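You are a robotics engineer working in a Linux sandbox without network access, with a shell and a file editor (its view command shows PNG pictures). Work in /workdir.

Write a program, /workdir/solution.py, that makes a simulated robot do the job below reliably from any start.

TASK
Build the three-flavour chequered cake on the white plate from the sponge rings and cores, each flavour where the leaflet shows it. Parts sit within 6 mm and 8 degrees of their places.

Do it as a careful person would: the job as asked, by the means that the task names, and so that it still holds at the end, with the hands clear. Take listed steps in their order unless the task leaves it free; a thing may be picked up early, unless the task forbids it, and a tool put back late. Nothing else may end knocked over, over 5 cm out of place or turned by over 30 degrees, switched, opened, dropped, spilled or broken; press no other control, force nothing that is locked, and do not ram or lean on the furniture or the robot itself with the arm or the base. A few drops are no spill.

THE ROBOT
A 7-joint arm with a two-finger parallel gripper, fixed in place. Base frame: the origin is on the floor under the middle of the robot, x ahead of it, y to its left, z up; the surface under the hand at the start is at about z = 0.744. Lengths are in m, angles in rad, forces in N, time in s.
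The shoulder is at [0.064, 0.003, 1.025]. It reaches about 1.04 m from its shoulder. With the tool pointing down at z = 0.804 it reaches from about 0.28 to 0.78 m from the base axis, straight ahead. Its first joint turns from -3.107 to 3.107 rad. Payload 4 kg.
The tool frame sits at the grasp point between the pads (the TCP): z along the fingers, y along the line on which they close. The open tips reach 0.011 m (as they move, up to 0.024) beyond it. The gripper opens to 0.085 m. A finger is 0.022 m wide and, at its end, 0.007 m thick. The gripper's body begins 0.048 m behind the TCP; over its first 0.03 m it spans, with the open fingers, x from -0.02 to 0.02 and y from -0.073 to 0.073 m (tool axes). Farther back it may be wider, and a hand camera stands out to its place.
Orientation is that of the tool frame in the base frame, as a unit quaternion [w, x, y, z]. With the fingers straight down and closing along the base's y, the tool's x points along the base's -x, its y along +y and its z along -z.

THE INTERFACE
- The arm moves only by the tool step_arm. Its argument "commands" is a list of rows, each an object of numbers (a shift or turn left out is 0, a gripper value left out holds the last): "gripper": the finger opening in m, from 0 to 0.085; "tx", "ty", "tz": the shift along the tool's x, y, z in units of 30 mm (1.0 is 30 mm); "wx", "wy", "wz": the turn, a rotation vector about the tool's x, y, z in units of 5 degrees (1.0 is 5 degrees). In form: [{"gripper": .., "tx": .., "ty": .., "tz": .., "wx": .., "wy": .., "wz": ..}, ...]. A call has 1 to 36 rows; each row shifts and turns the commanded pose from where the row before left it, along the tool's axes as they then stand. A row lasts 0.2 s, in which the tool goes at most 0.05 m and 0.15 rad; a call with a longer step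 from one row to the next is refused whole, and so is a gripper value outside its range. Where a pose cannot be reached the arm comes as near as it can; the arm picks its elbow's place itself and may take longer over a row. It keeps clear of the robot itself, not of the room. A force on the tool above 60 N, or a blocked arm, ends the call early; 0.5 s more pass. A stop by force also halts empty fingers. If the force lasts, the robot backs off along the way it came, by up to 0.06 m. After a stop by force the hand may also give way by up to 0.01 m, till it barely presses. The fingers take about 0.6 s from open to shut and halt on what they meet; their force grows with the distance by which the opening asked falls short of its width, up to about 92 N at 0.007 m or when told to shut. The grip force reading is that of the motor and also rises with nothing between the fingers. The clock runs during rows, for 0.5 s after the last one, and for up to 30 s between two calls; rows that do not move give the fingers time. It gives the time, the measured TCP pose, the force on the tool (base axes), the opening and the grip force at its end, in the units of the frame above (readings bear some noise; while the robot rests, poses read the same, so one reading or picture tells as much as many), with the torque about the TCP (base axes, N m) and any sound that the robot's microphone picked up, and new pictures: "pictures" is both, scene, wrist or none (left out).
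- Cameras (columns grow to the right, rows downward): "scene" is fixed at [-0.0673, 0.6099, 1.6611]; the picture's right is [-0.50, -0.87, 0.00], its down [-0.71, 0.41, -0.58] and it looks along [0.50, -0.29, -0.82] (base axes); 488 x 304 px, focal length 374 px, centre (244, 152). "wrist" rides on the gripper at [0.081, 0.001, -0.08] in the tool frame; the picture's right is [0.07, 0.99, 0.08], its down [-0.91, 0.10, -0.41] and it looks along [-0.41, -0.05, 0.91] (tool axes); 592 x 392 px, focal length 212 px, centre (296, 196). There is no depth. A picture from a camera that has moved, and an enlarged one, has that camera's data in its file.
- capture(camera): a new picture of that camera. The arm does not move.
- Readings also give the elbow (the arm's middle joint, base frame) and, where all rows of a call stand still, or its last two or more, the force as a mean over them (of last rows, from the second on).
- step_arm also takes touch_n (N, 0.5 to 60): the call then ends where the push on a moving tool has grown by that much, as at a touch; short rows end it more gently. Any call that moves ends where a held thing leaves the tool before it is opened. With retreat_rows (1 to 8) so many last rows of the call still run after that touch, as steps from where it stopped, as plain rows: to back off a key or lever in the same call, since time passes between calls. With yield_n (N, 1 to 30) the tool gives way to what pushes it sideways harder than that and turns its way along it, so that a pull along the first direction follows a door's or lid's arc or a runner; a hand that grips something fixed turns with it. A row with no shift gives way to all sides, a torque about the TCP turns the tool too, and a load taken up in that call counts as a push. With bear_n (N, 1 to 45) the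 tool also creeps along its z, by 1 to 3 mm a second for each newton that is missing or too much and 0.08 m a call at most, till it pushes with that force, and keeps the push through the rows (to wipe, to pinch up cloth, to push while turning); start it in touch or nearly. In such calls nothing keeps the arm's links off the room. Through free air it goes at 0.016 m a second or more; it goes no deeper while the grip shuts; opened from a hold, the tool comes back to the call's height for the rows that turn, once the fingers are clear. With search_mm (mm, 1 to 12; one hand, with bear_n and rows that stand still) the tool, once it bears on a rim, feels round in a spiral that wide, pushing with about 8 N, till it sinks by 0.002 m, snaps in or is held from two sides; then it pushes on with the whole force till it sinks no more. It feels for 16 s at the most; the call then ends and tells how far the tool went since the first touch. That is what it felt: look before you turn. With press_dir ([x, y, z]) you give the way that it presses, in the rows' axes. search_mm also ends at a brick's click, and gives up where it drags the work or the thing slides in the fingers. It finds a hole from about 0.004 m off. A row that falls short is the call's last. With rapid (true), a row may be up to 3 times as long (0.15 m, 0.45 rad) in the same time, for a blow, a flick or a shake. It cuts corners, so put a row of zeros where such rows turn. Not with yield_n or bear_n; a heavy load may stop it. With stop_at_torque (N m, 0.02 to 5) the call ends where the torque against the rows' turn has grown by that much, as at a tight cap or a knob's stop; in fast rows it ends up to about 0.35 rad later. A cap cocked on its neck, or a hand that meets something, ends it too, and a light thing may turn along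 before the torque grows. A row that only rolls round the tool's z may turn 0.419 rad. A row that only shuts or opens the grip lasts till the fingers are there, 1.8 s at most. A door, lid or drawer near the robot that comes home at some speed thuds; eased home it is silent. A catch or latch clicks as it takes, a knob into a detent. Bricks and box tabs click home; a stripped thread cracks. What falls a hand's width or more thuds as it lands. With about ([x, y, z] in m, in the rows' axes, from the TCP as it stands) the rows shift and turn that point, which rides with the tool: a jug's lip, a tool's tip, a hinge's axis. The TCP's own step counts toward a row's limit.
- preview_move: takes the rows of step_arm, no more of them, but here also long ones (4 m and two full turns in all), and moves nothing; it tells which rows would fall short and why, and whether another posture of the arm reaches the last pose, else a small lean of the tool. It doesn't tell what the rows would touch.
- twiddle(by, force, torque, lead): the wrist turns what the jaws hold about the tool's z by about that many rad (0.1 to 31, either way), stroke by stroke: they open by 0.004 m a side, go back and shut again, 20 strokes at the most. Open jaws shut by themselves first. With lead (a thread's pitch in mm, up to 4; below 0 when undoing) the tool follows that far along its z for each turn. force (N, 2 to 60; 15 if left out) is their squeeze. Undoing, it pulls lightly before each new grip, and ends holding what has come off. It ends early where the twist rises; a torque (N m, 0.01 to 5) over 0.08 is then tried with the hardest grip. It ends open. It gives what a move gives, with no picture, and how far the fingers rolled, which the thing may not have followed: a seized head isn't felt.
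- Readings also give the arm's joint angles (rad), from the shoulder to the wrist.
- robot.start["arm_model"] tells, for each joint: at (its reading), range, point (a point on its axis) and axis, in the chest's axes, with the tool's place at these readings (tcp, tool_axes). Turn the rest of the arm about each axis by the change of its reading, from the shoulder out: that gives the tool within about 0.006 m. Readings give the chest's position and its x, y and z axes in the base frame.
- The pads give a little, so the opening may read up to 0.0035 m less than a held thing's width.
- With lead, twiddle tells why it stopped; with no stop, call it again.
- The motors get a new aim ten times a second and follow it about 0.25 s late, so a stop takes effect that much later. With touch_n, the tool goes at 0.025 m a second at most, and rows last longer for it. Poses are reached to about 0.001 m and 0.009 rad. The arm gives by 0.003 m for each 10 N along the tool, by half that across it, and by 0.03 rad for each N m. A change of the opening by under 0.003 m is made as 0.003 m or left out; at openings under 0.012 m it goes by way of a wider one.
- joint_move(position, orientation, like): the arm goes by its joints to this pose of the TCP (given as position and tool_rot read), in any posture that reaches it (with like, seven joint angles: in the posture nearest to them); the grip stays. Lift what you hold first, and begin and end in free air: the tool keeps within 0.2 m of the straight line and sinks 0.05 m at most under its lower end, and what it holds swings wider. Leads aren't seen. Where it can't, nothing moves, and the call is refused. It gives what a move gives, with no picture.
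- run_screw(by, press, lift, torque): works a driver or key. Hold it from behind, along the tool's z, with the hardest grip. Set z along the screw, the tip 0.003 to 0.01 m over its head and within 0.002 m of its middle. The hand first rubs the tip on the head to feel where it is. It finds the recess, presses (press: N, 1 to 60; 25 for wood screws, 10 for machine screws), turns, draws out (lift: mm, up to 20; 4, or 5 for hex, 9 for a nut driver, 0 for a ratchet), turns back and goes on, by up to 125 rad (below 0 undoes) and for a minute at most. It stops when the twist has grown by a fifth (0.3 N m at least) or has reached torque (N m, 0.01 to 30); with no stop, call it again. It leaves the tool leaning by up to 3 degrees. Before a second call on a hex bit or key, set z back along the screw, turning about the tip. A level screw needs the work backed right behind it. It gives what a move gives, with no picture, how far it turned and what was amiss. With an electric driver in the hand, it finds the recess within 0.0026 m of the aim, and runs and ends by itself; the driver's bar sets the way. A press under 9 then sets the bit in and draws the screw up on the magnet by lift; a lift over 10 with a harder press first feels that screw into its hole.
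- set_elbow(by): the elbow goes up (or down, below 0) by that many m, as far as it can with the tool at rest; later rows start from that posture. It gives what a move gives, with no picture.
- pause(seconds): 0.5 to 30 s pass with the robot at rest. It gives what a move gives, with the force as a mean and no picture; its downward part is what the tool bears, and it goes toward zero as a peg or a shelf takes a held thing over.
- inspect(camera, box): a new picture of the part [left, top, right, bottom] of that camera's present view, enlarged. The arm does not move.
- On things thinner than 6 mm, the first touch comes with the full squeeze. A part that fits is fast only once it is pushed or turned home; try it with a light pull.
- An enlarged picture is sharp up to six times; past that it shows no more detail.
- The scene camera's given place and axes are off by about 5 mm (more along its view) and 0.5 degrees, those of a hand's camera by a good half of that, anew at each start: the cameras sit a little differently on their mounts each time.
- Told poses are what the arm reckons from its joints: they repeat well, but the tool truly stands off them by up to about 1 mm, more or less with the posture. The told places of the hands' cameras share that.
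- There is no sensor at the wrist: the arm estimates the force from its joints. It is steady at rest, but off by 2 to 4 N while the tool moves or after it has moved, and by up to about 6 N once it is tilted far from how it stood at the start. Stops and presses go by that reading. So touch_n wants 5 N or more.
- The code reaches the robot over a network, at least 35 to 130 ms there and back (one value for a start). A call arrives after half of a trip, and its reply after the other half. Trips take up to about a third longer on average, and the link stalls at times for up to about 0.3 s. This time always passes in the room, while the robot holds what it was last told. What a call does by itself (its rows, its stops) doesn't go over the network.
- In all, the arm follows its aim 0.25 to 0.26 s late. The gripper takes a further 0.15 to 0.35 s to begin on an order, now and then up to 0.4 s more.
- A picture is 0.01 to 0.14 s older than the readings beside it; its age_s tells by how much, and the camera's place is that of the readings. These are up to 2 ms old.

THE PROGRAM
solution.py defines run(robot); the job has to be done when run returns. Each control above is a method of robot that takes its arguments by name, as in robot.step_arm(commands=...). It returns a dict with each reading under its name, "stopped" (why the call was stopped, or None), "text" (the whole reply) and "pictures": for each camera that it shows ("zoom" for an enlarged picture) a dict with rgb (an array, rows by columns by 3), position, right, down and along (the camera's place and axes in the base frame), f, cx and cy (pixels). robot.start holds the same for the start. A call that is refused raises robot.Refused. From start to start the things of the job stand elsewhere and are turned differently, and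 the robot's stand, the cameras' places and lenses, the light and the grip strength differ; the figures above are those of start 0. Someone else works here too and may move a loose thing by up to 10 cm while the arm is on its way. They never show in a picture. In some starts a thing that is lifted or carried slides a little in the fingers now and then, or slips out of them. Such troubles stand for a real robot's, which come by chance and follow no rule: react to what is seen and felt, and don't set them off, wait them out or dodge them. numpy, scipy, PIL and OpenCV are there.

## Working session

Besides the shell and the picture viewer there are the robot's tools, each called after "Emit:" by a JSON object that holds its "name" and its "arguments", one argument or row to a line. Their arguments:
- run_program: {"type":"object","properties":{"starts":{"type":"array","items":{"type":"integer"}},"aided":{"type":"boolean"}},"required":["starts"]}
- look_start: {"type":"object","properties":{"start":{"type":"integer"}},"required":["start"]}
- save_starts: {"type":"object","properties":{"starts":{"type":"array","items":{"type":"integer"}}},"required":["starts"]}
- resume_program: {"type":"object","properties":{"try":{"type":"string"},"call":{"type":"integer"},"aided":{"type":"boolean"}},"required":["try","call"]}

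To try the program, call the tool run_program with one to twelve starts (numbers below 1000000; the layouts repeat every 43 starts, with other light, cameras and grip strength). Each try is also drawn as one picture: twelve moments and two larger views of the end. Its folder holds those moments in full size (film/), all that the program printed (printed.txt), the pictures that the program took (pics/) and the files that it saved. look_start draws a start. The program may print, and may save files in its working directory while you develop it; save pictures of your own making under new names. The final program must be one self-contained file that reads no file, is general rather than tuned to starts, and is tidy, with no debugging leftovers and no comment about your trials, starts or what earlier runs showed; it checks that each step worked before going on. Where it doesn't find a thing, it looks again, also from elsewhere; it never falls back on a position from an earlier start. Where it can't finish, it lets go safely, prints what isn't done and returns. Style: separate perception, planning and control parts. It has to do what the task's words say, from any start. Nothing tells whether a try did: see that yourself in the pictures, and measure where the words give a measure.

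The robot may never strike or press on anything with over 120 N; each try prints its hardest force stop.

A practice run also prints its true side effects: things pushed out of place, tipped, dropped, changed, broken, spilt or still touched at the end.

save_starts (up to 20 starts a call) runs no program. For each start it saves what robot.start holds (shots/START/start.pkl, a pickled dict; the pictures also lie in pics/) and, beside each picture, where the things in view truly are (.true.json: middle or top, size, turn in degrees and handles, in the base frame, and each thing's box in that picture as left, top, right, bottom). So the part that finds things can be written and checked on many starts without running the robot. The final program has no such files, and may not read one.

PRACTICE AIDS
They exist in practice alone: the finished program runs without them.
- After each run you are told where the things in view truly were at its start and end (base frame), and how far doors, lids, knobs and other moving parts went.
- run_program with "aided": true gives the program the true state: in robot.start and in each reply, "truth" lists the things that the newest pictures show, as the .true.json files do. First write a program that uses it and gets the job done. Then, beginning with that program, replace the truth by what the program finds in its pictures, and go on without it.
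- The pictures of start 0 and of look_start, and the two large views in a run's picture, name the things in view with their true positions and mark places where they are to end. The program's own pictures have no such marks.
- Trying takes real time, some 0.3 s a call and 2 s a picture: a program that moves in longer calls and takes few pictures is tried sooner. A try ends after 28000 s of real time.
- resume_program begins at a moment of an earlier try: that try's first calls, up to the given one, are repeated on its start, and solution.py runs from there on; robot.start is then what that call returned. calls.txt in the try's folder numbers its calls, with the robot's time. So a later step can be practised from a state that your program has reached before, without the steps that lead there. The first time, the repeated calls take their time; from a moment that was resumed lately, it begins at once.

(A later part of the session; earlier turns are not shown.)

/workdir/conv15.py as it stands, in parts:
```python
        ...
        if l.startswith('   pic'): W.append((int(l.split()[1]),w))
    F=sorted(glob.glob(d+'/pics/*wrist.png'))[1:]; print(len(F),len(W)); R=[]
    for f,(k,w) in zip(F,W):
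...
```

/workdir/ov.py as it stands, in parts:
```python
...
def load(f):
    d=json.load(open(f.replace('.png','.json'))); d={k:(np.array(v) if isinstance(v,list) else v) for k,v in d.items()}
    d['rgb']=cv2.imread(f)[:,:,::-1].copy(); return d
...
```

```bash
cd /workdir; sed -n 30,48p runs/039_start4307/calls.txt | cut -c1-140; ls runs/039_start4307/pics | grep png | head -22 | tr '\n' ' '; echo; grep -n -i "stop" runs/039_start4301/calls.txt | head; ls runs/039_start4301/pics | grep png | tr '\n' ' '; awk '{print $0}' runs/039_start4301/calls.txt | cut -c1-40 | tr '\n' ';' | cut -c1-6000
```

```text
30 90.8 s step_arm
31 92.1 s step_arm
32 93.2 s pause
33 94.9 s step_arm
34 95.0 s capture
35 98.5 s step_arm
36 98.6 s capture
37 100.0 s step_arm
38 102.8 s step_arm
39 104.0 s step_arm
40 105.1 s pause
41 106.7 s step_arm
42 108.9 s step_arm
43 109.0 s capture
44 111.7 s step_arm
45 111.8 s capture
46 115.3 s step_arm
47 117.2 s step_arm
48 117.3 s capture
000_scene.png 000_wrist.png 004_wrist.png 006_wrist.png 009_wrist.png 011_wrist.png 014_wrist.png 016_wrist.png 020_wrist.png 022_wrist.png 025_wrist.png 030_wrist.png 033_wrist.png 035_wrist.png 042_wrist.png 045_wrist.png 053_wrist.png 056_wrist.png 059_wrist.png 062_wrist.png 064_wrist.png 067_wrist.png 
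000_scene.png 000_wrist.png 004_wrist.png 006_wrist.png 009_wrist.png 011_wrist.png 014_wrist.png 016_wrist.png 020_wrist.png 022_wrist.png 025_wrist.png 031_wrist.png 033_wrist.png 035_wrist.png 039_wrist.png 042_wrist.png 044_wrist.png 047_wrist.png 049_wrist.png 051_wrist.png 059_wrist.png 061_wrist.png 070_wrist.png 072_wrist.png 074_wrist.png 077_wrist.png 079_wrist.png 086_wrist.png 088_wrist.png 093_wrist.png 095_wrist.png 104_wrist.png 106_wrist.png 108_wrist.png 111_wrist.png 113_wrist.png 120_wrist.png 122_wrist.png 130_wrist.png 132_wrist.png 135_wrist.png 137_wrist.png 139_wrist.png 146_wrist.png 148_wrist.png 156_wrist.png 158_wrist.png 161_wrist.png 163_wrist.png 165_wrist.png 172_wrist.png 174_wrist.png 182_wrist.png 184_wrist.png 186_wrist.png 188_wrist.png 190_wrist.png 197_wrist.png 199_wrist.png 207_wrist.png 209_wrist.png 211_wrist.png 213_wrist.png 215_wrist.png 222_wrist.png 224_wrist.png 232_wrist.png 234_wrist.png 236_wrist.png 238_wrist.png 241_wrist.png 247_wrist.png 249_wrist.png 257_wrist.png 259_wrist.png 261_wrist.png 263_wrist.png 265_wrist.png 272_wrist.png 274_wrist.png 281_wrist.png 284_wrist.png 1 8.3 s joint_move;2 9.9 s step_arm;3 9.9 s capture;4 13.2 s step_arm;5 13.3 s capture;6 16.8 s step_arm;7 16.9 s capture;8 19.3 s step_arm;9 19.3 s capture;10 23.3 s step_arm;11 23.3 s capture;12 25.7 s step_arm;13 25.8 s capture;14 33.5 s step_arm;15 34.7 s step_arm;16 34.8 s capture;17 37.1 s step_arm;18 37.2 s capture;19 51.7 s step_arm;20 51.8 s capture;21 57.2 s step_arm;22 58.0 s joint_move;23 62.5 s step_arm;24 62.6 s capture;25 64.6 s step_arm;26 64.6 s capture;27 66.9 s step_arm;28 67.0 s capture;29 69.0 s step_arm;30 73.2 s step_arm;31 73.3 s capture;32 76.8 s step_arm;33 76.9 s capture;34 79.3 s step_arm;35 79.3 s capture;36 84.1 s step_arm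;37 84.1 s capture;38 86.1 s step_arm;39 86.2 s capture;40 88.4 s step_arm;41 88.5 s capture;42 89.7 s step_arm;43 92.3 s step_arm;44 93.4 s step_arm;45 94.5 s pause;46 96.2 s step_arm;47 96.3 s capture;48 99.5 s step_arm;49 99.5 s capture;50 100.7 s step_arm;51 103.5 s step_arm;52 104.6 s step_arm;53 105.7 s pause;54 107.3 s step_arm;55 109.6 s step_arm;56 109.6 s capture;57 112.4 s step_arm;58 112.5 s capture;59 115.2 s step_arm;60 115.3 s capture;61 117.3 s step_arm;62 117.3 s capture;63 119.5 s step_arm;64 119.6 s capture;65 120.8 s step_arm;66 123.4 s step_arm;67 124.5 s step_arm;68 125.6 s pause;69 127.4 s step_arm;70 127.4 s capture;71 130.8 s step_arm;72 130.8 s capture;73 132.1 s step_arm;74 135.2 s step_arm;75 137.2 s step_arm;76 137.3 s capture;77 138.8 s step_arm;78 138.9 s capture;79 140.1 s step_arm;80 143.0 s step_arm;81 144.7 s step_arm;82 145.7 s pause;83 147.3 s step_arm;84 149.5 s step_arm;85 149.5 s capture;86 151.9 s step_arm;87 152.0 s capture;88 156.7 s step_arm;89 156.8 s capture;90 158.7 s step_arm;91 158.8 s capture;92 161.0 s step_arm;93 161.3 s capture;94 162.5 s step_arm;95 165.0 s step_arm;96 166.2 s step_arm;97 167.2 s pause;98 169.0 s step_arm;99 169.0 s capture;100 173.0 s step_arm;101 173.1 s capture;102 174.2 s step_arm;103 176.8 s step_arm;104 178.0 s step_arm;105 179.0 s pause;106 180.6 s step_arm;107 182.7 s step_arm;108 182.8 s capture;109 185.1 s step_arm;110 185.2 s capture;111 189.1 s step_arm;112 189.2 s capture;113 191.1 s step_arm;114 191.2 s capture;115 193.5 s step_arm;116 193.5 s capture;117 194.8 s step_arm;118 197.3 s step_arm;119 198.5 s step_arm;120 199.5 s pause;121 201.3 s step_arm;122 201.4 s capture;123 204.5 s step_arm;124 204.6 s capture;125 205.8 s step_arm;126 208.7 s step_arm;127 209.7 s step_arm;128 210.8 s pause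;129 212.3 s step_arm;130 214.5 s step_arm;131 214.6 s capture;132 217.3 s step_arm;133 217.4 s capture;134 222.1 s step_arm;135 222.2 s capture;136 224.1 s step_arm;137 224.2 s capture;138 226.4 s step_arm;139 226.4 s capture;140 227.6 s step_arm;141 230.2 s step_arm;142 231.3 s step_arm;143 232.4 s pause;144 234.2 s step_arm;145 234.2 s capture;146 237.8 s step_arm;147 237.9 s capture;148 239.1 s step_arm;149 241.8 s step_arm;150 243.5 s step_arm;151 244.5 s pause;152 246.1 s step_arm;153 248.3 s step_arm;154 248.3 s capture;155 251.1 s step_arm;156 251.2 s capture;157 255.1 s step_arm;158 255.1 s capture;159 257.1 s step_arm;160 257.2 s capture;161 259.8 s step_arm;162 259.9 s capture;163 261.1 s step_arm;164 263.2 s step_arm;165 264.6 s step_arm;166 265.6 s pause;167 267.4 s step_arm;168 267.5 s capture;169 270.3 s step_arm;170 270.3 s capture;171 271.5 s step_arm;172 274.1 s step_arm;173 275.2 s step_arm;174 276.3 s pause;175 277.9 s step_arm;176 279.8 s step_arm;177 279.9 s capture;178 282.6 s step_arm;179 282.7 s capture;180 287.2 s step_arm;181 287.3 s capture;182 289.2 s step_arm;183 289.3 s capture;184 291.7 s step_arm;185 291.7 s capture;186 292.9 s step_arm;187 295.5 s step_arm;188 296.7 s step_arm;189 297.7 s pause;190 299.5 s step_arm;191 299.5 s capture;192 303.5 s step_arm;193 303.6 s capture;194 304.8 s step_arm;195 307.7 s step_arm;196 308.9 s step_arm;197 309.9 s pause;198 311.5 s step_arm;199 313.7 s step_arm;200 313.7 s capture;201 316.5 s step_arm;202 316.6 s capture;203 321.6 s step_arm;204 321.7 s capture;205 323.7 s step_arm;206 323.7 s capture;207 326.1 s step_arm;208 326.2 s capture;209 327.4 s step_arm;210 330.0 s step_arm;211 331.1 s step_arm;212 332.2 s pause;213 333.9 s step_arm;214 334.0 s capture;215 337.2 s step_arm;216 337.2 s capture;217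 338.5 s step_arm;218 341.4 s step_arm;219 342.6 s step_arm;220 343.6 s pause;221 345.2 s step_arm;222 347.4 s step_arm;223 347.4 s capture;224 350.2 s step_arm;225 350.2 s capture;226 355.4 s step_arm;227 355.4 s capture;228 357.4 s step_arm;229 357.4 s capture;230 360.1 s step_arm;231 360.1 s capture;232 361.3 s step_arm;233 363.5 s step_arm;234 364.6 s step_arm;235 365.7 s pause;236 367.4 s step_arm;237 367.5 s capture;238 370.3 s step_arm;239 370.3 s capture;240 371.6 s step_arm;241 374.1 s step_arm;242 375.3 s step_arm;243 376.3 s pause;244 377.9 s step_arm;245 379.9 s step_arm;246 379.9 s capture;247 382.7 s step_arm;248 382.8 s capture;249 386.9 s step_arm;250 389.4 s step_arm;
```

```bash
cd /workdir && python3 - <<'E'
import cv2, numpy as np
r=lambda s,ns: np.hstack([cv2.imread('runs/039_start%d/pics/%03d_wrist.png'%(s,n)) for n in ns])
cv2.imwrite('v/ev039.png', np.vstack([r(4307,(42,45,53)),r(4301,(86,88,93))]))
E
```

```text
(no output)
```

View /workdir/v/ev039.png

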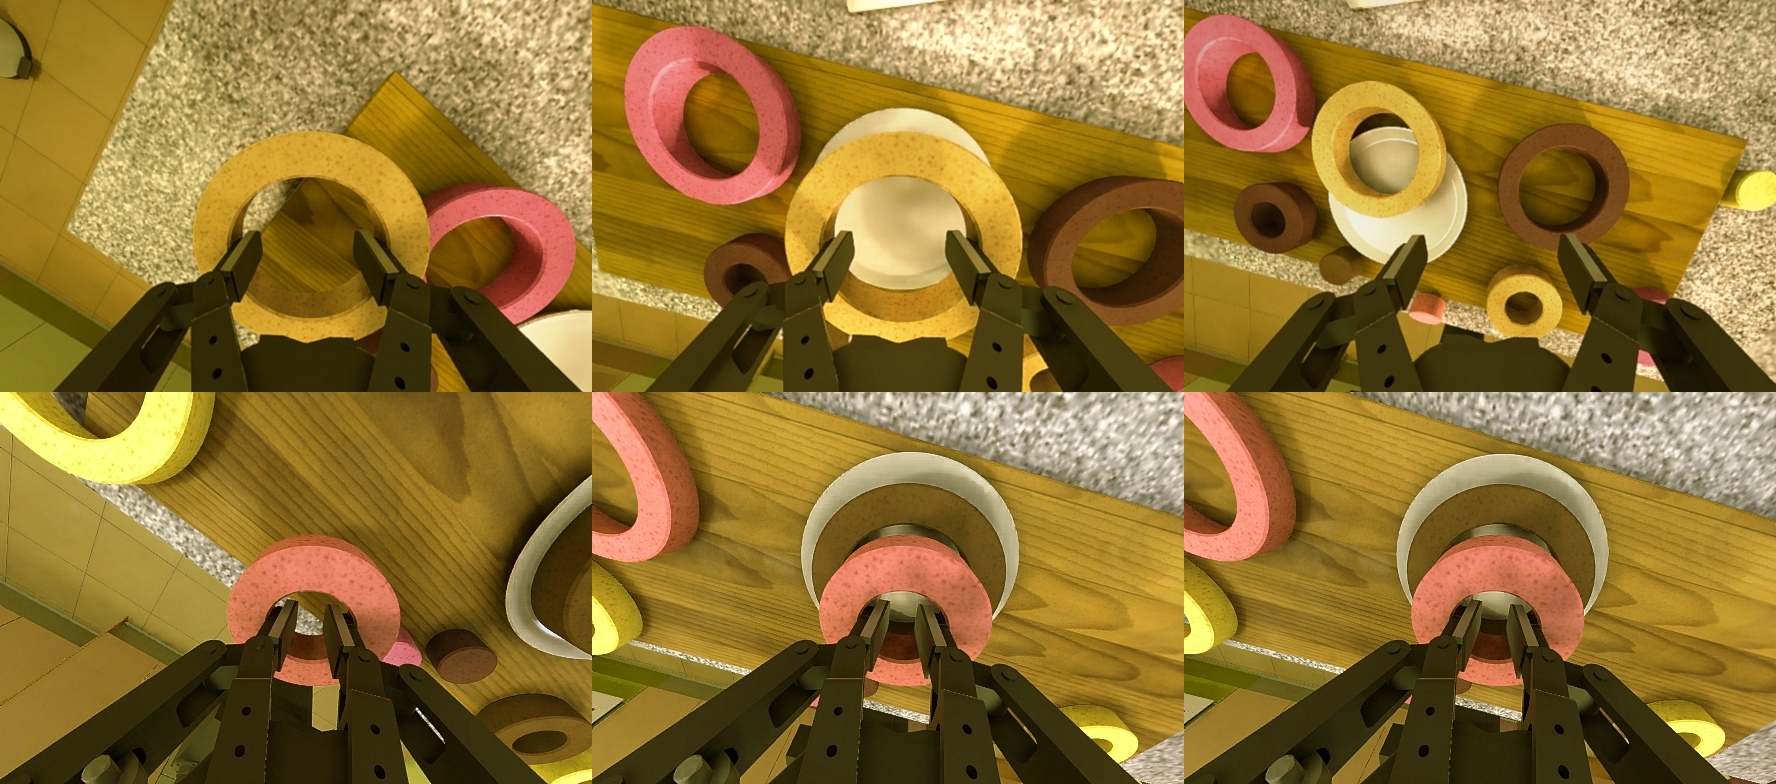

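```bash
cd /workdir && cat src/[a-h]_*.py | cmp - solution.py && md5sum solution.py && cp solution.py final_candidate.py && grep -n -i "open(\|pickle\|truth\|start [0-9]\|trial\|debug\|TODO" solution.py
```

```text
127e2f983acc8aca2495279159de9456  solution.py
610:    def is_open(body):
615:            if (body.support > least and is_open(body)
629:                          if is_open(guess) and stands_out(view, guess)]
636:              if body.support > 0.25 and is_open(guess) and could_be(body, missing)]
```

Emit:
{"name": "run_program", "arguments": {
  "starts": [30,31,32,33,34,35,36,37,38,39,40,41]
}}

```text
start 30: the program ran to its end; ended at 386 s after 244 calls; force stops 0; side effects: none; picture: runs/040_start30/film.png
truly, at the start (base frame, m): cake plate middle [0.636, -0.131, 0.755], turned -105.0 degrees; large lemon sponge ring middle [0.622, 0.23, 0.761], turned 101.0 degrees; small cherry sponge ring middle [0.388, -0.357, 0.761], turned 168.0 degrees; cocoa sponge core middle [0.482, -0.08, 0.761], turned 106.0 degrees; large cherry sponge ring middle [0.635, -0.444, 0.761], turned -24.0 degrees; small cocoa sponge ring middle [0.479, -0.23, 0.761], turned -115.0 degrees; lemon sponge core middle [0.478, -0.519, 0.744], turned -135.0 degrees; large cocoa sponge ring middle [0.678, 0.037, 0.761], turned -124.0 degrees; small lemon sponge ring middle [0.5, 0.104, 0.761], turned 172.0 degrees; cherry sponge core middle [0.585, -0.27, 0.761], turned 69.0 degrees; olive work board middle [0.587, -0.118, 0.739], turned -105.0 degrees
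truly, at the end (base frame, m): cake plate middle [0.636, -0.131, 0.755], turned -105.0 degrees; large lemon sponge ring middle [0.635, -0.13, 0.77], turned 66.0 degrees; large cherry sponge ring middle [0.636, -0.131, 0.797], turned 1.0 degrees; large cocoa sponge ring middle [0.635, -0.13, 0.823], turned -140.0 degrees; small lemon sponge ring middle [0.636, -0.13, 0.823], turned 137.0 degrees; cherry sponge core middle [0.636, -0.131, 0.823], turned 86.0 degrees; olive work board middle [0.587, -0.118, 0.739], turned -105.0 degrees
Looking again: the lemon small ring is not where it was.
The cake is built.

start 31: the program ran to its end; ended at 368 s after 231 calls; force stops 0; side effects: none; picture: runs/040_start31/film.png
truly, at the start (base frame, m): cake plate middle [0.687, 0.173, 0.759], turned -81.0 degrees; large cocoa sponge ring middle [0.481, 0.495, 0.764], turned 4.0 degrees; small lemon sponge ring middle [0.563, -0.035, 0.764], turned -22.0 degrees; cherry sponge core middle [0.745, -0.111, 0.764], turned -108.0 degrees; large lemon sponge ring middle [0.658, 0.397, 0.764], turned 170.0 degrees; small cherry sponge ring middle [0.55, 0.292, 0.764], turned 161.0 degrees; cocoa sponge core middle [0.502, 0.194, 0.764], turned 87.0 degrees; large cherry sponge ring middle [0.753, 0.026, 0.764], turned 151.0 degrees; small cocoa sponge ring middle [0.648, -0.14, 0.764], turned 114.0 degrees; lemon sponge core middle [0.586, 0.115, 0.764], turned -79.0 degrees
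truly, at the end (base frame, m): cake plate middle [0.687, 0.173, 0.759], turned -81.0 degrees; large cocoa sponge ring middle [0.686, 0.173, 0.772], turned -30.0 degrees; large lemon sponge ring middle [0.686, 0.173, 0.796], turned 151.0 degrees; large cherry sponge ring middle [0.687, 0.173, 0.82], turned 164.0 degrees; small cocoa sponge ring middle [0.687, 0.173, 0.82], turned 144.0 degrees; lemon sponge core middle [0.688, 0.174, 0.82], turned -76.0 degrees; olive work board middle [0.649, 0.19, 0.743], turned -80.0 degrees
The cake is built.

start 32: the program ran to its end; ended at 359 s after 231 calls; force stops 0; side effects: none; picture: runs/040_start32/film.png
truly, at the start (base frame, m): cake plate middle [0.616, -0.023, 0.765], turned -95.0 degrees; large cocoa sponge ring middle [0.505, 0.347, 0.771], turned -105.0 degrees; small lemon sponge ring middle [0.476, -0.165, 0.771], turned -14.0 degrees; cherry sponge core middle [0.477, 0.028, 0.771], turned -97.0 degrees; large lemon sponge ring middle [0.632, 0.165, 0.771], turned -140.0 degrees; small cherry sponge ring middle [0.432, 0.145, 0.771], turned -155.0 degrees; cocoa sponge core middle [0.403, -0.295, 0.771], turned 164.0 degrees; large cherry sponge ring middle [0.628, -0.396, 0.771], turned 31.0 degrees; small cocoa sponge ring middle [0.606, -0.206, 0.771], turned 95.0 degrees; lemon sponge core middle [0.445, -0.08, 0.771], turned -26.0 degrees; olive work board middle [0.564, -0.011, 0.749], turned -96.0 degrees
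truly, at the end (base frame, m): cake plate middle [0.616, -0.023, 0.765], turned -95.0 degrees; large cocoa sponge ring middle [0.616, -0.022, 0.78], turned -146.0 degrees; large lemon sponge ring middle [0.615, -0.023, 0.805], turned -158.0 degrees; large cherry sponge ring middle [0.616, -0.023, 0.831], turned 64.0 degrees; small cocoa sponge ring middle [0.617, -0.023, 0.831], turned 113.0 degrees; lemon sponge core middle [0.616, -0.023, 0.83], turned -20.0 degrees; olive work board middle [0.564, -0.011, 0.749], turned -96.0 degrees
The cake is built.

start 33: the program ran to its end; ended at 366 s after 231 calls; force stops 0; side effects: none; picture: runs/040_start33/film.png
truly, at the start (base frame, m): cake plate middle [0.583, 0.1, 0.768], turned -98.0 degrees; large cocoa sponge ring middle [0.62, 0.289, 0.774], turned -54.0 degrees; small cherry sponge ring middle [0.441, -0.078, 0.774], turned 61.0 degrees; lemon sponge core middle [0.646, -0.177, 0.774], turned -120.0 degrees; large cherry sponge ring middle [0.419, 0.469, 0.77], turned 142.0 degrees; small lemon sponge ring middle [0.442, 0.295, 0.774], turned -110.0 degrees; cocoa sponge core middle [0.436, 0.149, 0.774], turned -24.0 degrees; large lemon sponge ring middle [0.603, -0.069, 0.774], turned 120.0 degrees; small cocoa sponge ring middle [0.466, -0.249, 0.774], turned 14.0 degrees; cherry sponge core middle [0.417, 0.05, 0.774], turned 174.0 degrees
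truly, at the end (base frame, m): cake plate middle [0.583, 0.1, 0.768], turned -98.0 degrees; large cocoa sponge ring middle [0.583, 0.1, 0.783], turned -71.0 degrees; large cherry sponge ring middle [0.583, 0.1, 0.808], turned 121.0 degrees; large lemon sponge ring middle [0.584, 0.1, 0.833], turned 138.0 degrees; small cocoa sponge ring middle [0.585, 0.1, 0.833], turned 56.0 degrees; cherry sponge core middle [0.585, 0.099, 0.833], turned 176.0 degrees; olive work board middle [0.545, 0.112, 0.752], turned -89.0 degrees
The cake is built.

start 34: the program ran to its end; ended at 371 s after 231 calls; force stops 0; side effects: none; picture: runs/040_start34/film.png
truly, at the start (base frame, m): cake plate middle [0.731, 0.093, 0.769], turned -71.0 degrees; large cherry sponge ring middle [0.598, 0.445, 0.775], turned 103.0 degrees; small lemon sponge ring middle [0.614, -0.129, 0.775], turned 100.0 degrees; cocoa sponge core middle [0.707, -0.241, 0.775], turned 101.0 degrees; large lemon sponge ring middle [0.777, -0.08, 0.775], turned -102.0 degrees; small cocoa sponge ring middle [0.591, -0.274, 0.771], turned 108.0 degrees; cherry sponge core middle [0.819, -0.23, 0.775], turned 49.0 degrees; large cocoa sponge ring middle [0.73, 0.294, 0.775], turned 104.0 degrees; small cherry sponge ring middle [0.566, 0.278, 0.775], turned 36.0 degrees; lemon sponge core middle [0.574, 0.098, 0.775], turned -12.0 degrees
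truly, at the end (base frame, m): cake plate middle [0.731, 0.093, 0.769], turned -71.0 degrees; large cherry sponge ring middle [0.731, 0.093, 0.784], turned 71.0 degrees; large lemon sponge ring middle [0.731, 0.093, 0.81], turned -89.0 degrees; large cocoa sponge ring middle [0.73, 0.092, 0.836], turned 88.0 degrees; small cherry sponge ring middle [0.73, 0.092, 0.836], turned 15.0 degrees; lemon sponge core middle [0.73, 0.091, 0.836], turned -15.0 degrees; olive work board middle [0.691, 0.1, 0.753], turned -86.0 degrees
The cake is built.

start 35: the program ran to its end; ended at 371 s after 244 calls; force stops 0; side effects: none; picture: runs/040_start35/film.png
truly, at the start (base frame, m): cake plate middle [0.682, 0.01, 0.757], turned -94.0 degrees; large cocoa sponge ring middle [0.655, -0.21, 0.763], turned 163.0 degrees; small cherry sponge ring middle [0.526, 0.233, 0.76], turned -148.0 degrees; lemon sponge core middle [0.583, -0.333, 0.763], turned 100.0 degrees; large cherry sponge ring middle [0.63, 0.407, 0.763], turned -9.0 degrees; small lemon sponge ring middle [0.476, -0.086, 0.763], turned 40.0 degrees; cocoa sponge core middle [0.635, 0.183, 0.763], turned -68.0 degrees; large lemon sponge ring middle [0.791, 0.202, 0.763], turned -26.0 degrees; small cocoa sponge ring middle [0.404, -0.227, 0.763], turned -27.0 degrees; cherry sponge core middle [0.549, 0.07, 0.763], turned 105.0 degrees
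truly, at the end (base frame, m): cake plate middle [0.682, 0.01, 0.757], turned -94.0 degrees; large cocoa sponge ring middle [0.682, 0.01, 0.772], turned -173.0 degrees; large cherry sponge ring middle [0.683, 0.01, 0.796], turned -44.0 degrees; large lemon sponge ring middle [0.682, 0.01, 0.82], turned -41.0 degrees; small cocoa sponge ring middle [0.683, 0.01, 0.82], turned 8.0 degrees; cherry sponge core middle [0.682, 0.01, 0.82], turned 98.0 degrees; olive work board middle [0.636, 0.046, 0.742], turned -107.0 degrees
Looking again: the cocoa large ring is not where it was.
The cake is built.

start 36: the program ran to its end; ended at 388 s after 239 calls; force stops 0; side effects: none; picture: runs/040_start36/film.png
truly, at the start (base frame, m): cake plate middle [0.594, 0.111, 0.758], turned -89.0 degrees; large lemon sponge ring middle [0.602, -0.075, 0.763], turned -51.0 degrees; small cherry sponge ring middle [0.44, -0.04, 0.763], turned 83.0 degrees; cocoa sponge core middle [0.647, -0.242, 0.763], turned -87.0 degrees; large cherry sponge ring middle [0.472, 0.481, 0.763], turned -74.0 degrees; small cocoa sponge ring middle [0.474, 0.295, 0.763], turned -44.0 degrees; lemon sponge core middle [0.43, 0.14, 0.763], turned 36.0 degrees; large cocoa sponge ring middle [0.625, 0.305, 0.763], turned 97.0 degrees; small lemon sponge ring middle [0.552, -0.212, 0.763], turned -4.0 degrees; cherry sponge core middle [0.399, -0.153, 0.763], turned -31.0 degrees; olive work board middle [0.552, 0.112, 0.742], turned -91.0 degrees
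truly, at the end (base frame, m): cake plate middle [0.57, 0.047, 0.758], turned -89.0 degrees; large lemon sponge ring middle [0.569, 0.047, 0.772], turned -38.0 degrees; large cherry sponge ring middle [0.569, 0.047, 0.796], turned -118.0 degrees; large cocoa sponge ring middle [0.569, 0.047, 0.821], turned 74.0 degrees; small lemon sponge ring middle [0.569, 0.047, 0.821], turned 25.0 degrees; cherry sponge core middle [0.569, 0.047, 0.82], turned -2.0 degrees; olive work board middle [0.552, 0.112, 0.742], turned -91.0 degrees
Looking again: stopped in row 11: the force on the tool changed by as much as was asked; the commanded pose now lies on the row's line, as far along as the tool got.
The cake is built.

start 37: the program ran to its end; ended at 397 s after 263 calls; force stops 0; side effects: none; picture: runs/040_start37/film.png
truly, at the start (base frame, m): cake plate middle [0.658, -0.003, 0.756], turned -91.0 degrees; large cocoa sponge ring middle [0.707, 0.188, 0.762], turned 2.0 degrees; small lemon sponge ring middle [0.459, -0.111, 0.762], turned -55.0 degrees; cherry sponge core middle [0.524, 0.022, 0.762], turned -129.0 degrees; large lemon sponge ring middle [0.64, 0.335, 0.762], turned -105.0 degrees; small cherry sponge ring middle [0.5, -0.265, 0.762], turned 32.0 degrees; cocoa sponge core middle [0.488, 0.093, 0.762], turned -36.0 degrees; large cherry sponge ring middle [0.685, -0.184, 0.762], turned -60.0 degrees; small cocoa sponge ring middle [0.53, 0.212, 0.762], turned 128.0 degrees; lemon sponge core middle [0.534, -0.392, 0.753], turned 145.0 degrees; olive work board middle [0.614, 0.005, 0.74], turned -93.0 degrees
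truly, at the end (base frame, m): cake plate middle [0.658, -0.003, 0.756], turned -91.0 degrees; large cocoa sponge ring middle [0.658, -0.003, 0.771], turned -15.0 degrees; large lemon sponge ring middle [0.658, -0.003, 0.797], turned -136.0 degrees; large cherry sponge ring middle [0.661, -0.002, 0.823], turned -43.0 degrees; small cocoa sponge ring middle [0.661, -0.002, 0.823], turned 103.0 degrees; lemon sponge core middle [0.661, -0.003, 0.823], turned -149.0 degrees; olive work board middle [0.614, 0.005, 0.74], turned -93.0 degrees
Looking again: stopped in row 8: the held thing left the tool; the commanded pose is now the measured one.
Looking again: the lemon core needs another grip.
The cake is built.

start 38: the program ran to its end; ended at 359 s after 231 calls; force stops 0; side effects: none; picture: runs/040_start38/film.png
truly, at the start (base frame, m): cake plate middle [0.621, -0.046, 0.764], turned -104.0 degrees; large cocoa sponge ring middle [0.658, 0.12, 0.769], turned -109.0 degrees; small cherry sponge ring middle [0.467, -0.196, 0.769], turned 67.0 degrees; lemon sponge core middle [0.447, -0.028, 0.769], turned 144.0 degrees; large cherry sponge ring middle [0.514, 0.367, 0.764], turned -142.0 degrees; small lemon sponge ring middle [0.499, 0.126, 0.769], turned 145.0 degrees; cocoa sponge core middle [0.625, -0.379, 0.769], turned 52.0 degrees; large lemon sponge ring middle [0.605, -0.228, 0.769], turned -94.0 degrees; small cocoa sponge ring middle [0.462, -0.363, 0.769], turned -17.0 degrees; cherry sponge core middle [0.486, 0.022, 0.769], turned 98.0 degrees; olive work board middle [0.568, -0.033, 0.748], turned -98.0 degrees
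truly, at the end (base frame, m): cake plate middle [0.621, -0.046, 0.764], turned -104.0 degrees; large cocoa sponge ring middle [0.621, -0.047, 0.779], turned -124.0 degrees; large cherry sponge ring middle [0.621, -0.047, 0.804], turned 135.0 degrees; large lemon sponge ring middle [0.62, -0.046, 0.83], turned -76.0 degrees; small cocoa sponge ring middle [0.62, -0.046, 0.83], turned 20.0 degrees; cherry sponge core middle [0.621, -0.046, 0.83], turned 91.0 degrees; olive work board middle [0.568, -0.033, 0.748], turned -98.0 degrees
The cake is built.

start 39: the program ran to its end; ended at 386 s after 251 calls; force stops 0; side effects: none; picture: runs/040_start39/film.png
truly, at the start (base frame, m): cake plate middle [0.675, 0.173, 0.773], turned -100.0 degrees; large cocoa sponge ring middle [0.74, 0.415, 0.778], turned -143.0 degrees; small lemon sponge ring middle [0.507, -0.093, 0.778], turned -55.0 degrees; cherry sponge core middle [0.524, 0.185, 0.778], turned 171.0 degrees; large lemon sponge ring middle [0.707, -0.017, 0.778], turned -6.0 degrees; small cherry sponge ring middle [0.642, -0.186, 0.778], turned 132.0 degrees; cocoa sponge core middle [0.502, 0.107, 0.778], turned 112.0 degrees; large cherry sponge ring middle [0.512, 0.501, 0.778], turned -14.0 degrees; small cocoa sponge ring middle [0.547, 0.292, 0.778], turned -132.0 degrees; lemon sponge core middle [0.825, -0.149, 0.769], turned -85.0 degrees; olive work board middle [0.643, 0.165, 0.758], turned -88.0 degrees
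truly, at the end (base frame, m): cake plate middle [0.675, 0.173, 0.773], turned -100.0 degrees; large cocoa sponge ring middle [0.674, 0.173, 0.787], turned -159.0 degrees; large lemon sponge ring middle [0.676, 0.173, 0.81], turned 11.0 degrees; large cherry sponge ring middle [0.675, 0.174, 0.834], turned -46.0 degrees; small cocoa sponge ring middle [0.675, 0.174, 0.834], turned -147.0 degrees; lemon sponge core middle [0.675, 0.174, 0.834], turned -62.0 degrees; olive work board middle [0.643, 0.165, 0.758], turned -88.0 degrees
Looking again: the lemon core needs another grip.
The cake is built.

start 40: the program ran to its end; ended at 381 s after 244 calls; force stops 0; side effects: none; picture: runs/040_start40/film.png
truly, at the start (base frame, m): cake plate middle [0.62, 0.186, 0.758], turned -102.0 degrees; large cherry sponge ring middle [0.582, 0.523, 0.763], turned 29.0 degrees; small lemon sponge ring middle [0.47, -0.044, 0.763], turned 64.0 degrees; cocoa sponge core middle [0.46, 0.181, 0.763], turned 137.0 degrees; large lemon sponge ring middle [0.658, 0.375, 0.763], turned -118.0 degrees; small cocoa sponge ring middle [0.504, 0.314, 0.763], turned 95.0 degrees; cherry sponge core middle [0.43, 0.433, 0.763], turned 176.0 degrees; large cocoa sponge ring middle [0.644, -0.004, 0.763], turned -100.0 degrees; small cherry sponge ring middle [0.51, -0.201, 0.763], turned -151.0 degrees; lemon sponge core middle [0.722, -0.169, 0.763], turned 51.0 degrees; olive work board middle [0.562, 0.167, 0.743], turned -88.0 degrees
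truly, at the end (base frame, m): cake plate middle [0.62, 0.186, 0.758], turned -102.0 degrees; large cherry sponge ring middle [0.62, 0.186, 0.772], turned 12.0 degrees; large lemon sponge ring middle [0.62, 0.187, 0.795], turned -132.0 degrees; large cocoa sponge ring middle [0.621, 0.186, 0.819], turned -81.0 degrees; small cherry sponge ring middle [0.622, 0.186, 0.819], turned -109.0 degrees; lemon sponge core middle [0.621, 0.186, 0.818], turned 82.0 degrees; olive work board middle [0.562, 0.167, 0.743], turned -88.0 degrees
Looking again: the cherry large ring is not where it was.
The cake is built.

start 41: the program ran to its end; ended at 380 s after 244 calls; force stops 0; side effects: none; picture: runs/040_start41/film.png
truly, at the start (base frame, m): cake plate middle [0.696, 0.02, 0.769], turned -99.0 degrees; large cocoa sponge ring middle [0.76, 0.214, 0.774], turned 152.0 degrees; small lemon sponge ring middle [0.567, -0.107, 0.774], turned -96.0 degrees; cherry sponge core middle [0.53, 0.008, 0.774], turned 64.0 degrees; large lemon sponge ring middle [0.702, -0.199, 0.774], turned -14.0 degrees; small cherry sponge ring middle [0.538, 0.176, 0.774], turned -83.0 degrees; cocoa sponge core middle [0.534, -0.242, 0.774], turned 70.0 degrees; large cherry sponge ring middle [0.59, 0.362, 0.774], turned 5.0 degrees; small cocoa sponge ring middle [0.58, -0.341, 0.77], turned -58.0 degrees; lemon sponge core middle [0.566, 0.082, 0.774], turned -86.0 degrees; olive work board middle [0.665, 0.037, 0.753], turned -96.0 degrees
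truly, at the end (base frame, m): cake plate middle [0.696, 0.02, 0.769], turned -99.0 degrees; large cocoa sponge ring middle [0.696, 0.02, 0.783], turned 132.0 degrees; large lemon sponge ring middle [0.696, 0.02, 0.808], turned 6.0 degrees; large cherry sponge ring middle [0.695, 0.021, 0.833], turned -28.0 degrees; small cocoa sponge ring middle [0.695, 0.021, 0.833], turned -15.0 degrees; lemon sponge core middle [0.696, 0.022, 0.833], turned -95.0 degrees; olive work board middle [0.665, 0.037, 0.753], turned -96.0 degrees
Looking again: the cocoa large ring is not where it was.
The cake is built.
```

Emit:
{"name": "run_program", "arguments": {
  "starts": [42]
}}

```text
start 42: the program ran to its end; ended at 631 s after 287 calls; force stops 0; side effects: none; picture: runs/041_start42/film.png
truly, at the start (base frame, m): cake plate middle [0.6, 0.033, 0.774], turned -87.0 degrees; large lemon sponge ring middle [0.631, -0.14, 0.779], turned -8.0 degrees; small cherry sponge ring middle [0.381, 0.126, 0.779], turned -141.0 degrees; cocoa sponge core middle [0.397, 0.034, 0.779], turned -103.0 degrees; large cherry sponge ring middle [0.431, 0.324, 0.779], turned 76.0 degrees; small cocoa sponge ring middle [0.62, -0.345, 0.777], turned -169.0 degrees; lemon sponge core middle [0.487, -0.025, 0.779], turned 23.0 degrees; large cocoa sponge ring middle [0.568, 0.209, 0.779], turned 67.0 degrees; small lemon sponge ring middle [0.457, -0.152, 0.779], turned 22.0 degrees; cherry sponge core middle [0.712, -0.265, 0.779], turned 148.0 degrees; olive work board middle [0.543, 0.028, 0.758], turned -80.0 degrees
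truly, at the end (base frame, m): cake plate middle [0.6, 0.033, 0.774], turned -87.0 degrees; large lemon sponge ring middle [0.6, 0.034, 0.788], turned 10.0 degrees; large cherry sponge ring middle [0.599, 0.034, 0.814], turned 39.0 degrees; large cocoa sponge ring middle [0.6, 0.033, 0.84], turned 49.0 degrees; small lemon sponge ring middle [0.6, 0.033, 0.84], turned 46.0 degrees; cherry sponge core middle [0.601, 0.033, 0.84], turned 170.0 degrees; olive work board middle [0.543, 0.028, 0.758], turned -80.0 degrees
Looking again: the cocoa core is not where it was.
Looking again: the cherry core is not to be seen.
Looking again: the cherry core is not to be seen.
Looking again: the cherry core is not to be seen.
Looking again: the cherry core is not to be seen.
Looking again: the cherry core is not to be seen.
The cake is built.
```

```bash
cd /workdir; cat > fin.py <<'E'
import cv2, glob, json, numpy as np
plates={30:(.636,-.131,.755),31:(.687,.173,.759),32:(.616,-.023,.765),33:(.583,.1,.768),34:(.731,.093,.769),35:(.682,.01,.757),36:(.57,.047,.758),37:(.658,-.003,.756),38:(.621,-.046,.764),39:(.675,.173,.773),40:(.62,.186,.758),41:(.696,.02,.769),42:None}
rows=[]
for s,p in plates.items():
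    d=glob.glob('runs/04?_start%d'%s)[0]; fs=sorted(glob.glob(d+'/pics/*wrist.png')); J=[json.load(open(f[:-3]+'json')) for f in fs]
    E=np.array([j['position'] for j in J]); seats=[i for i in range(10,len(J)) if abs(np.linalg.norm(E[i]-E[i-1])-.24)<.012 and np.dot(J[i]['right'],J[i-1]['right'])>.9995]
    if p is None: p=np.r_[(E[-1]+E[-2])[:2]/2+[.01,0],E[-1][2]-.265]
    leaf=cv2.imread(fs[int(np.argmax([j['along'][2] for j in J]))])
    g=cv2.GaussianBlur(leaf,(0,0),1); tiles=[cv2.resize(leaf[20:270,96:496],(480,300),interpolation=cv2.INTER_CUBIC)]
    cv2.putText(tiles[0],'%d (%d)'%(s,len(seats)),(4,22),0,.7,(255,0,0),2)
    for k,i in enumerate(seats[2::3]):
        j=J[i]; l=np.array([j['right'],j['down'],j['along']])@(np.add(p,[0,0,.02+.018*k])-E[i]); c=(j['cx']+j['f']*l[0]/l[2],j['cy']+j['f']*l[1]/l[2])
        t=cv2.resize(cv2.getRectSubPix(cv2.imread(fs[i]),(190,190),c),(150,150),interpolation=cv2.INTER_AREA); tiles.append(cv2.copyMakeBorder(t,75,75,0,0,cv2.BORDER_CONSTANT))
    rows.append(np.hstack(tiles)); print(s,len(seats),rows[-1].shape)
rows.append(rows[0]*0)
cv2.imwrite('v/finA.png',np.vstack([np.hstack(rows[i:i+2]) for i in (0,2,4)]))
cv2.imwrite('v/finB.png',np.vstack([np.hstack(rows[i:i+2]) for i in (6,8,10,12)]))
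E
python3 fin.py
```

```text
30 9 (300, 930, 3)
31 9 (300, 930, 3)
32 9 (300, 930, 3)
33 9 (300, 930, 3)
34 9 (300, 930, 3)
35 9 (300, 930, 3)
36 9 (300, 930, 3)
37 9 (300, 930, 3)
38 9 (300, 930, 3)
39 9 (300, 930, 3)
40 9 (300, 930, 3)
41 9 (300, 930, 3)
42 9 (300, 930, 3)
```

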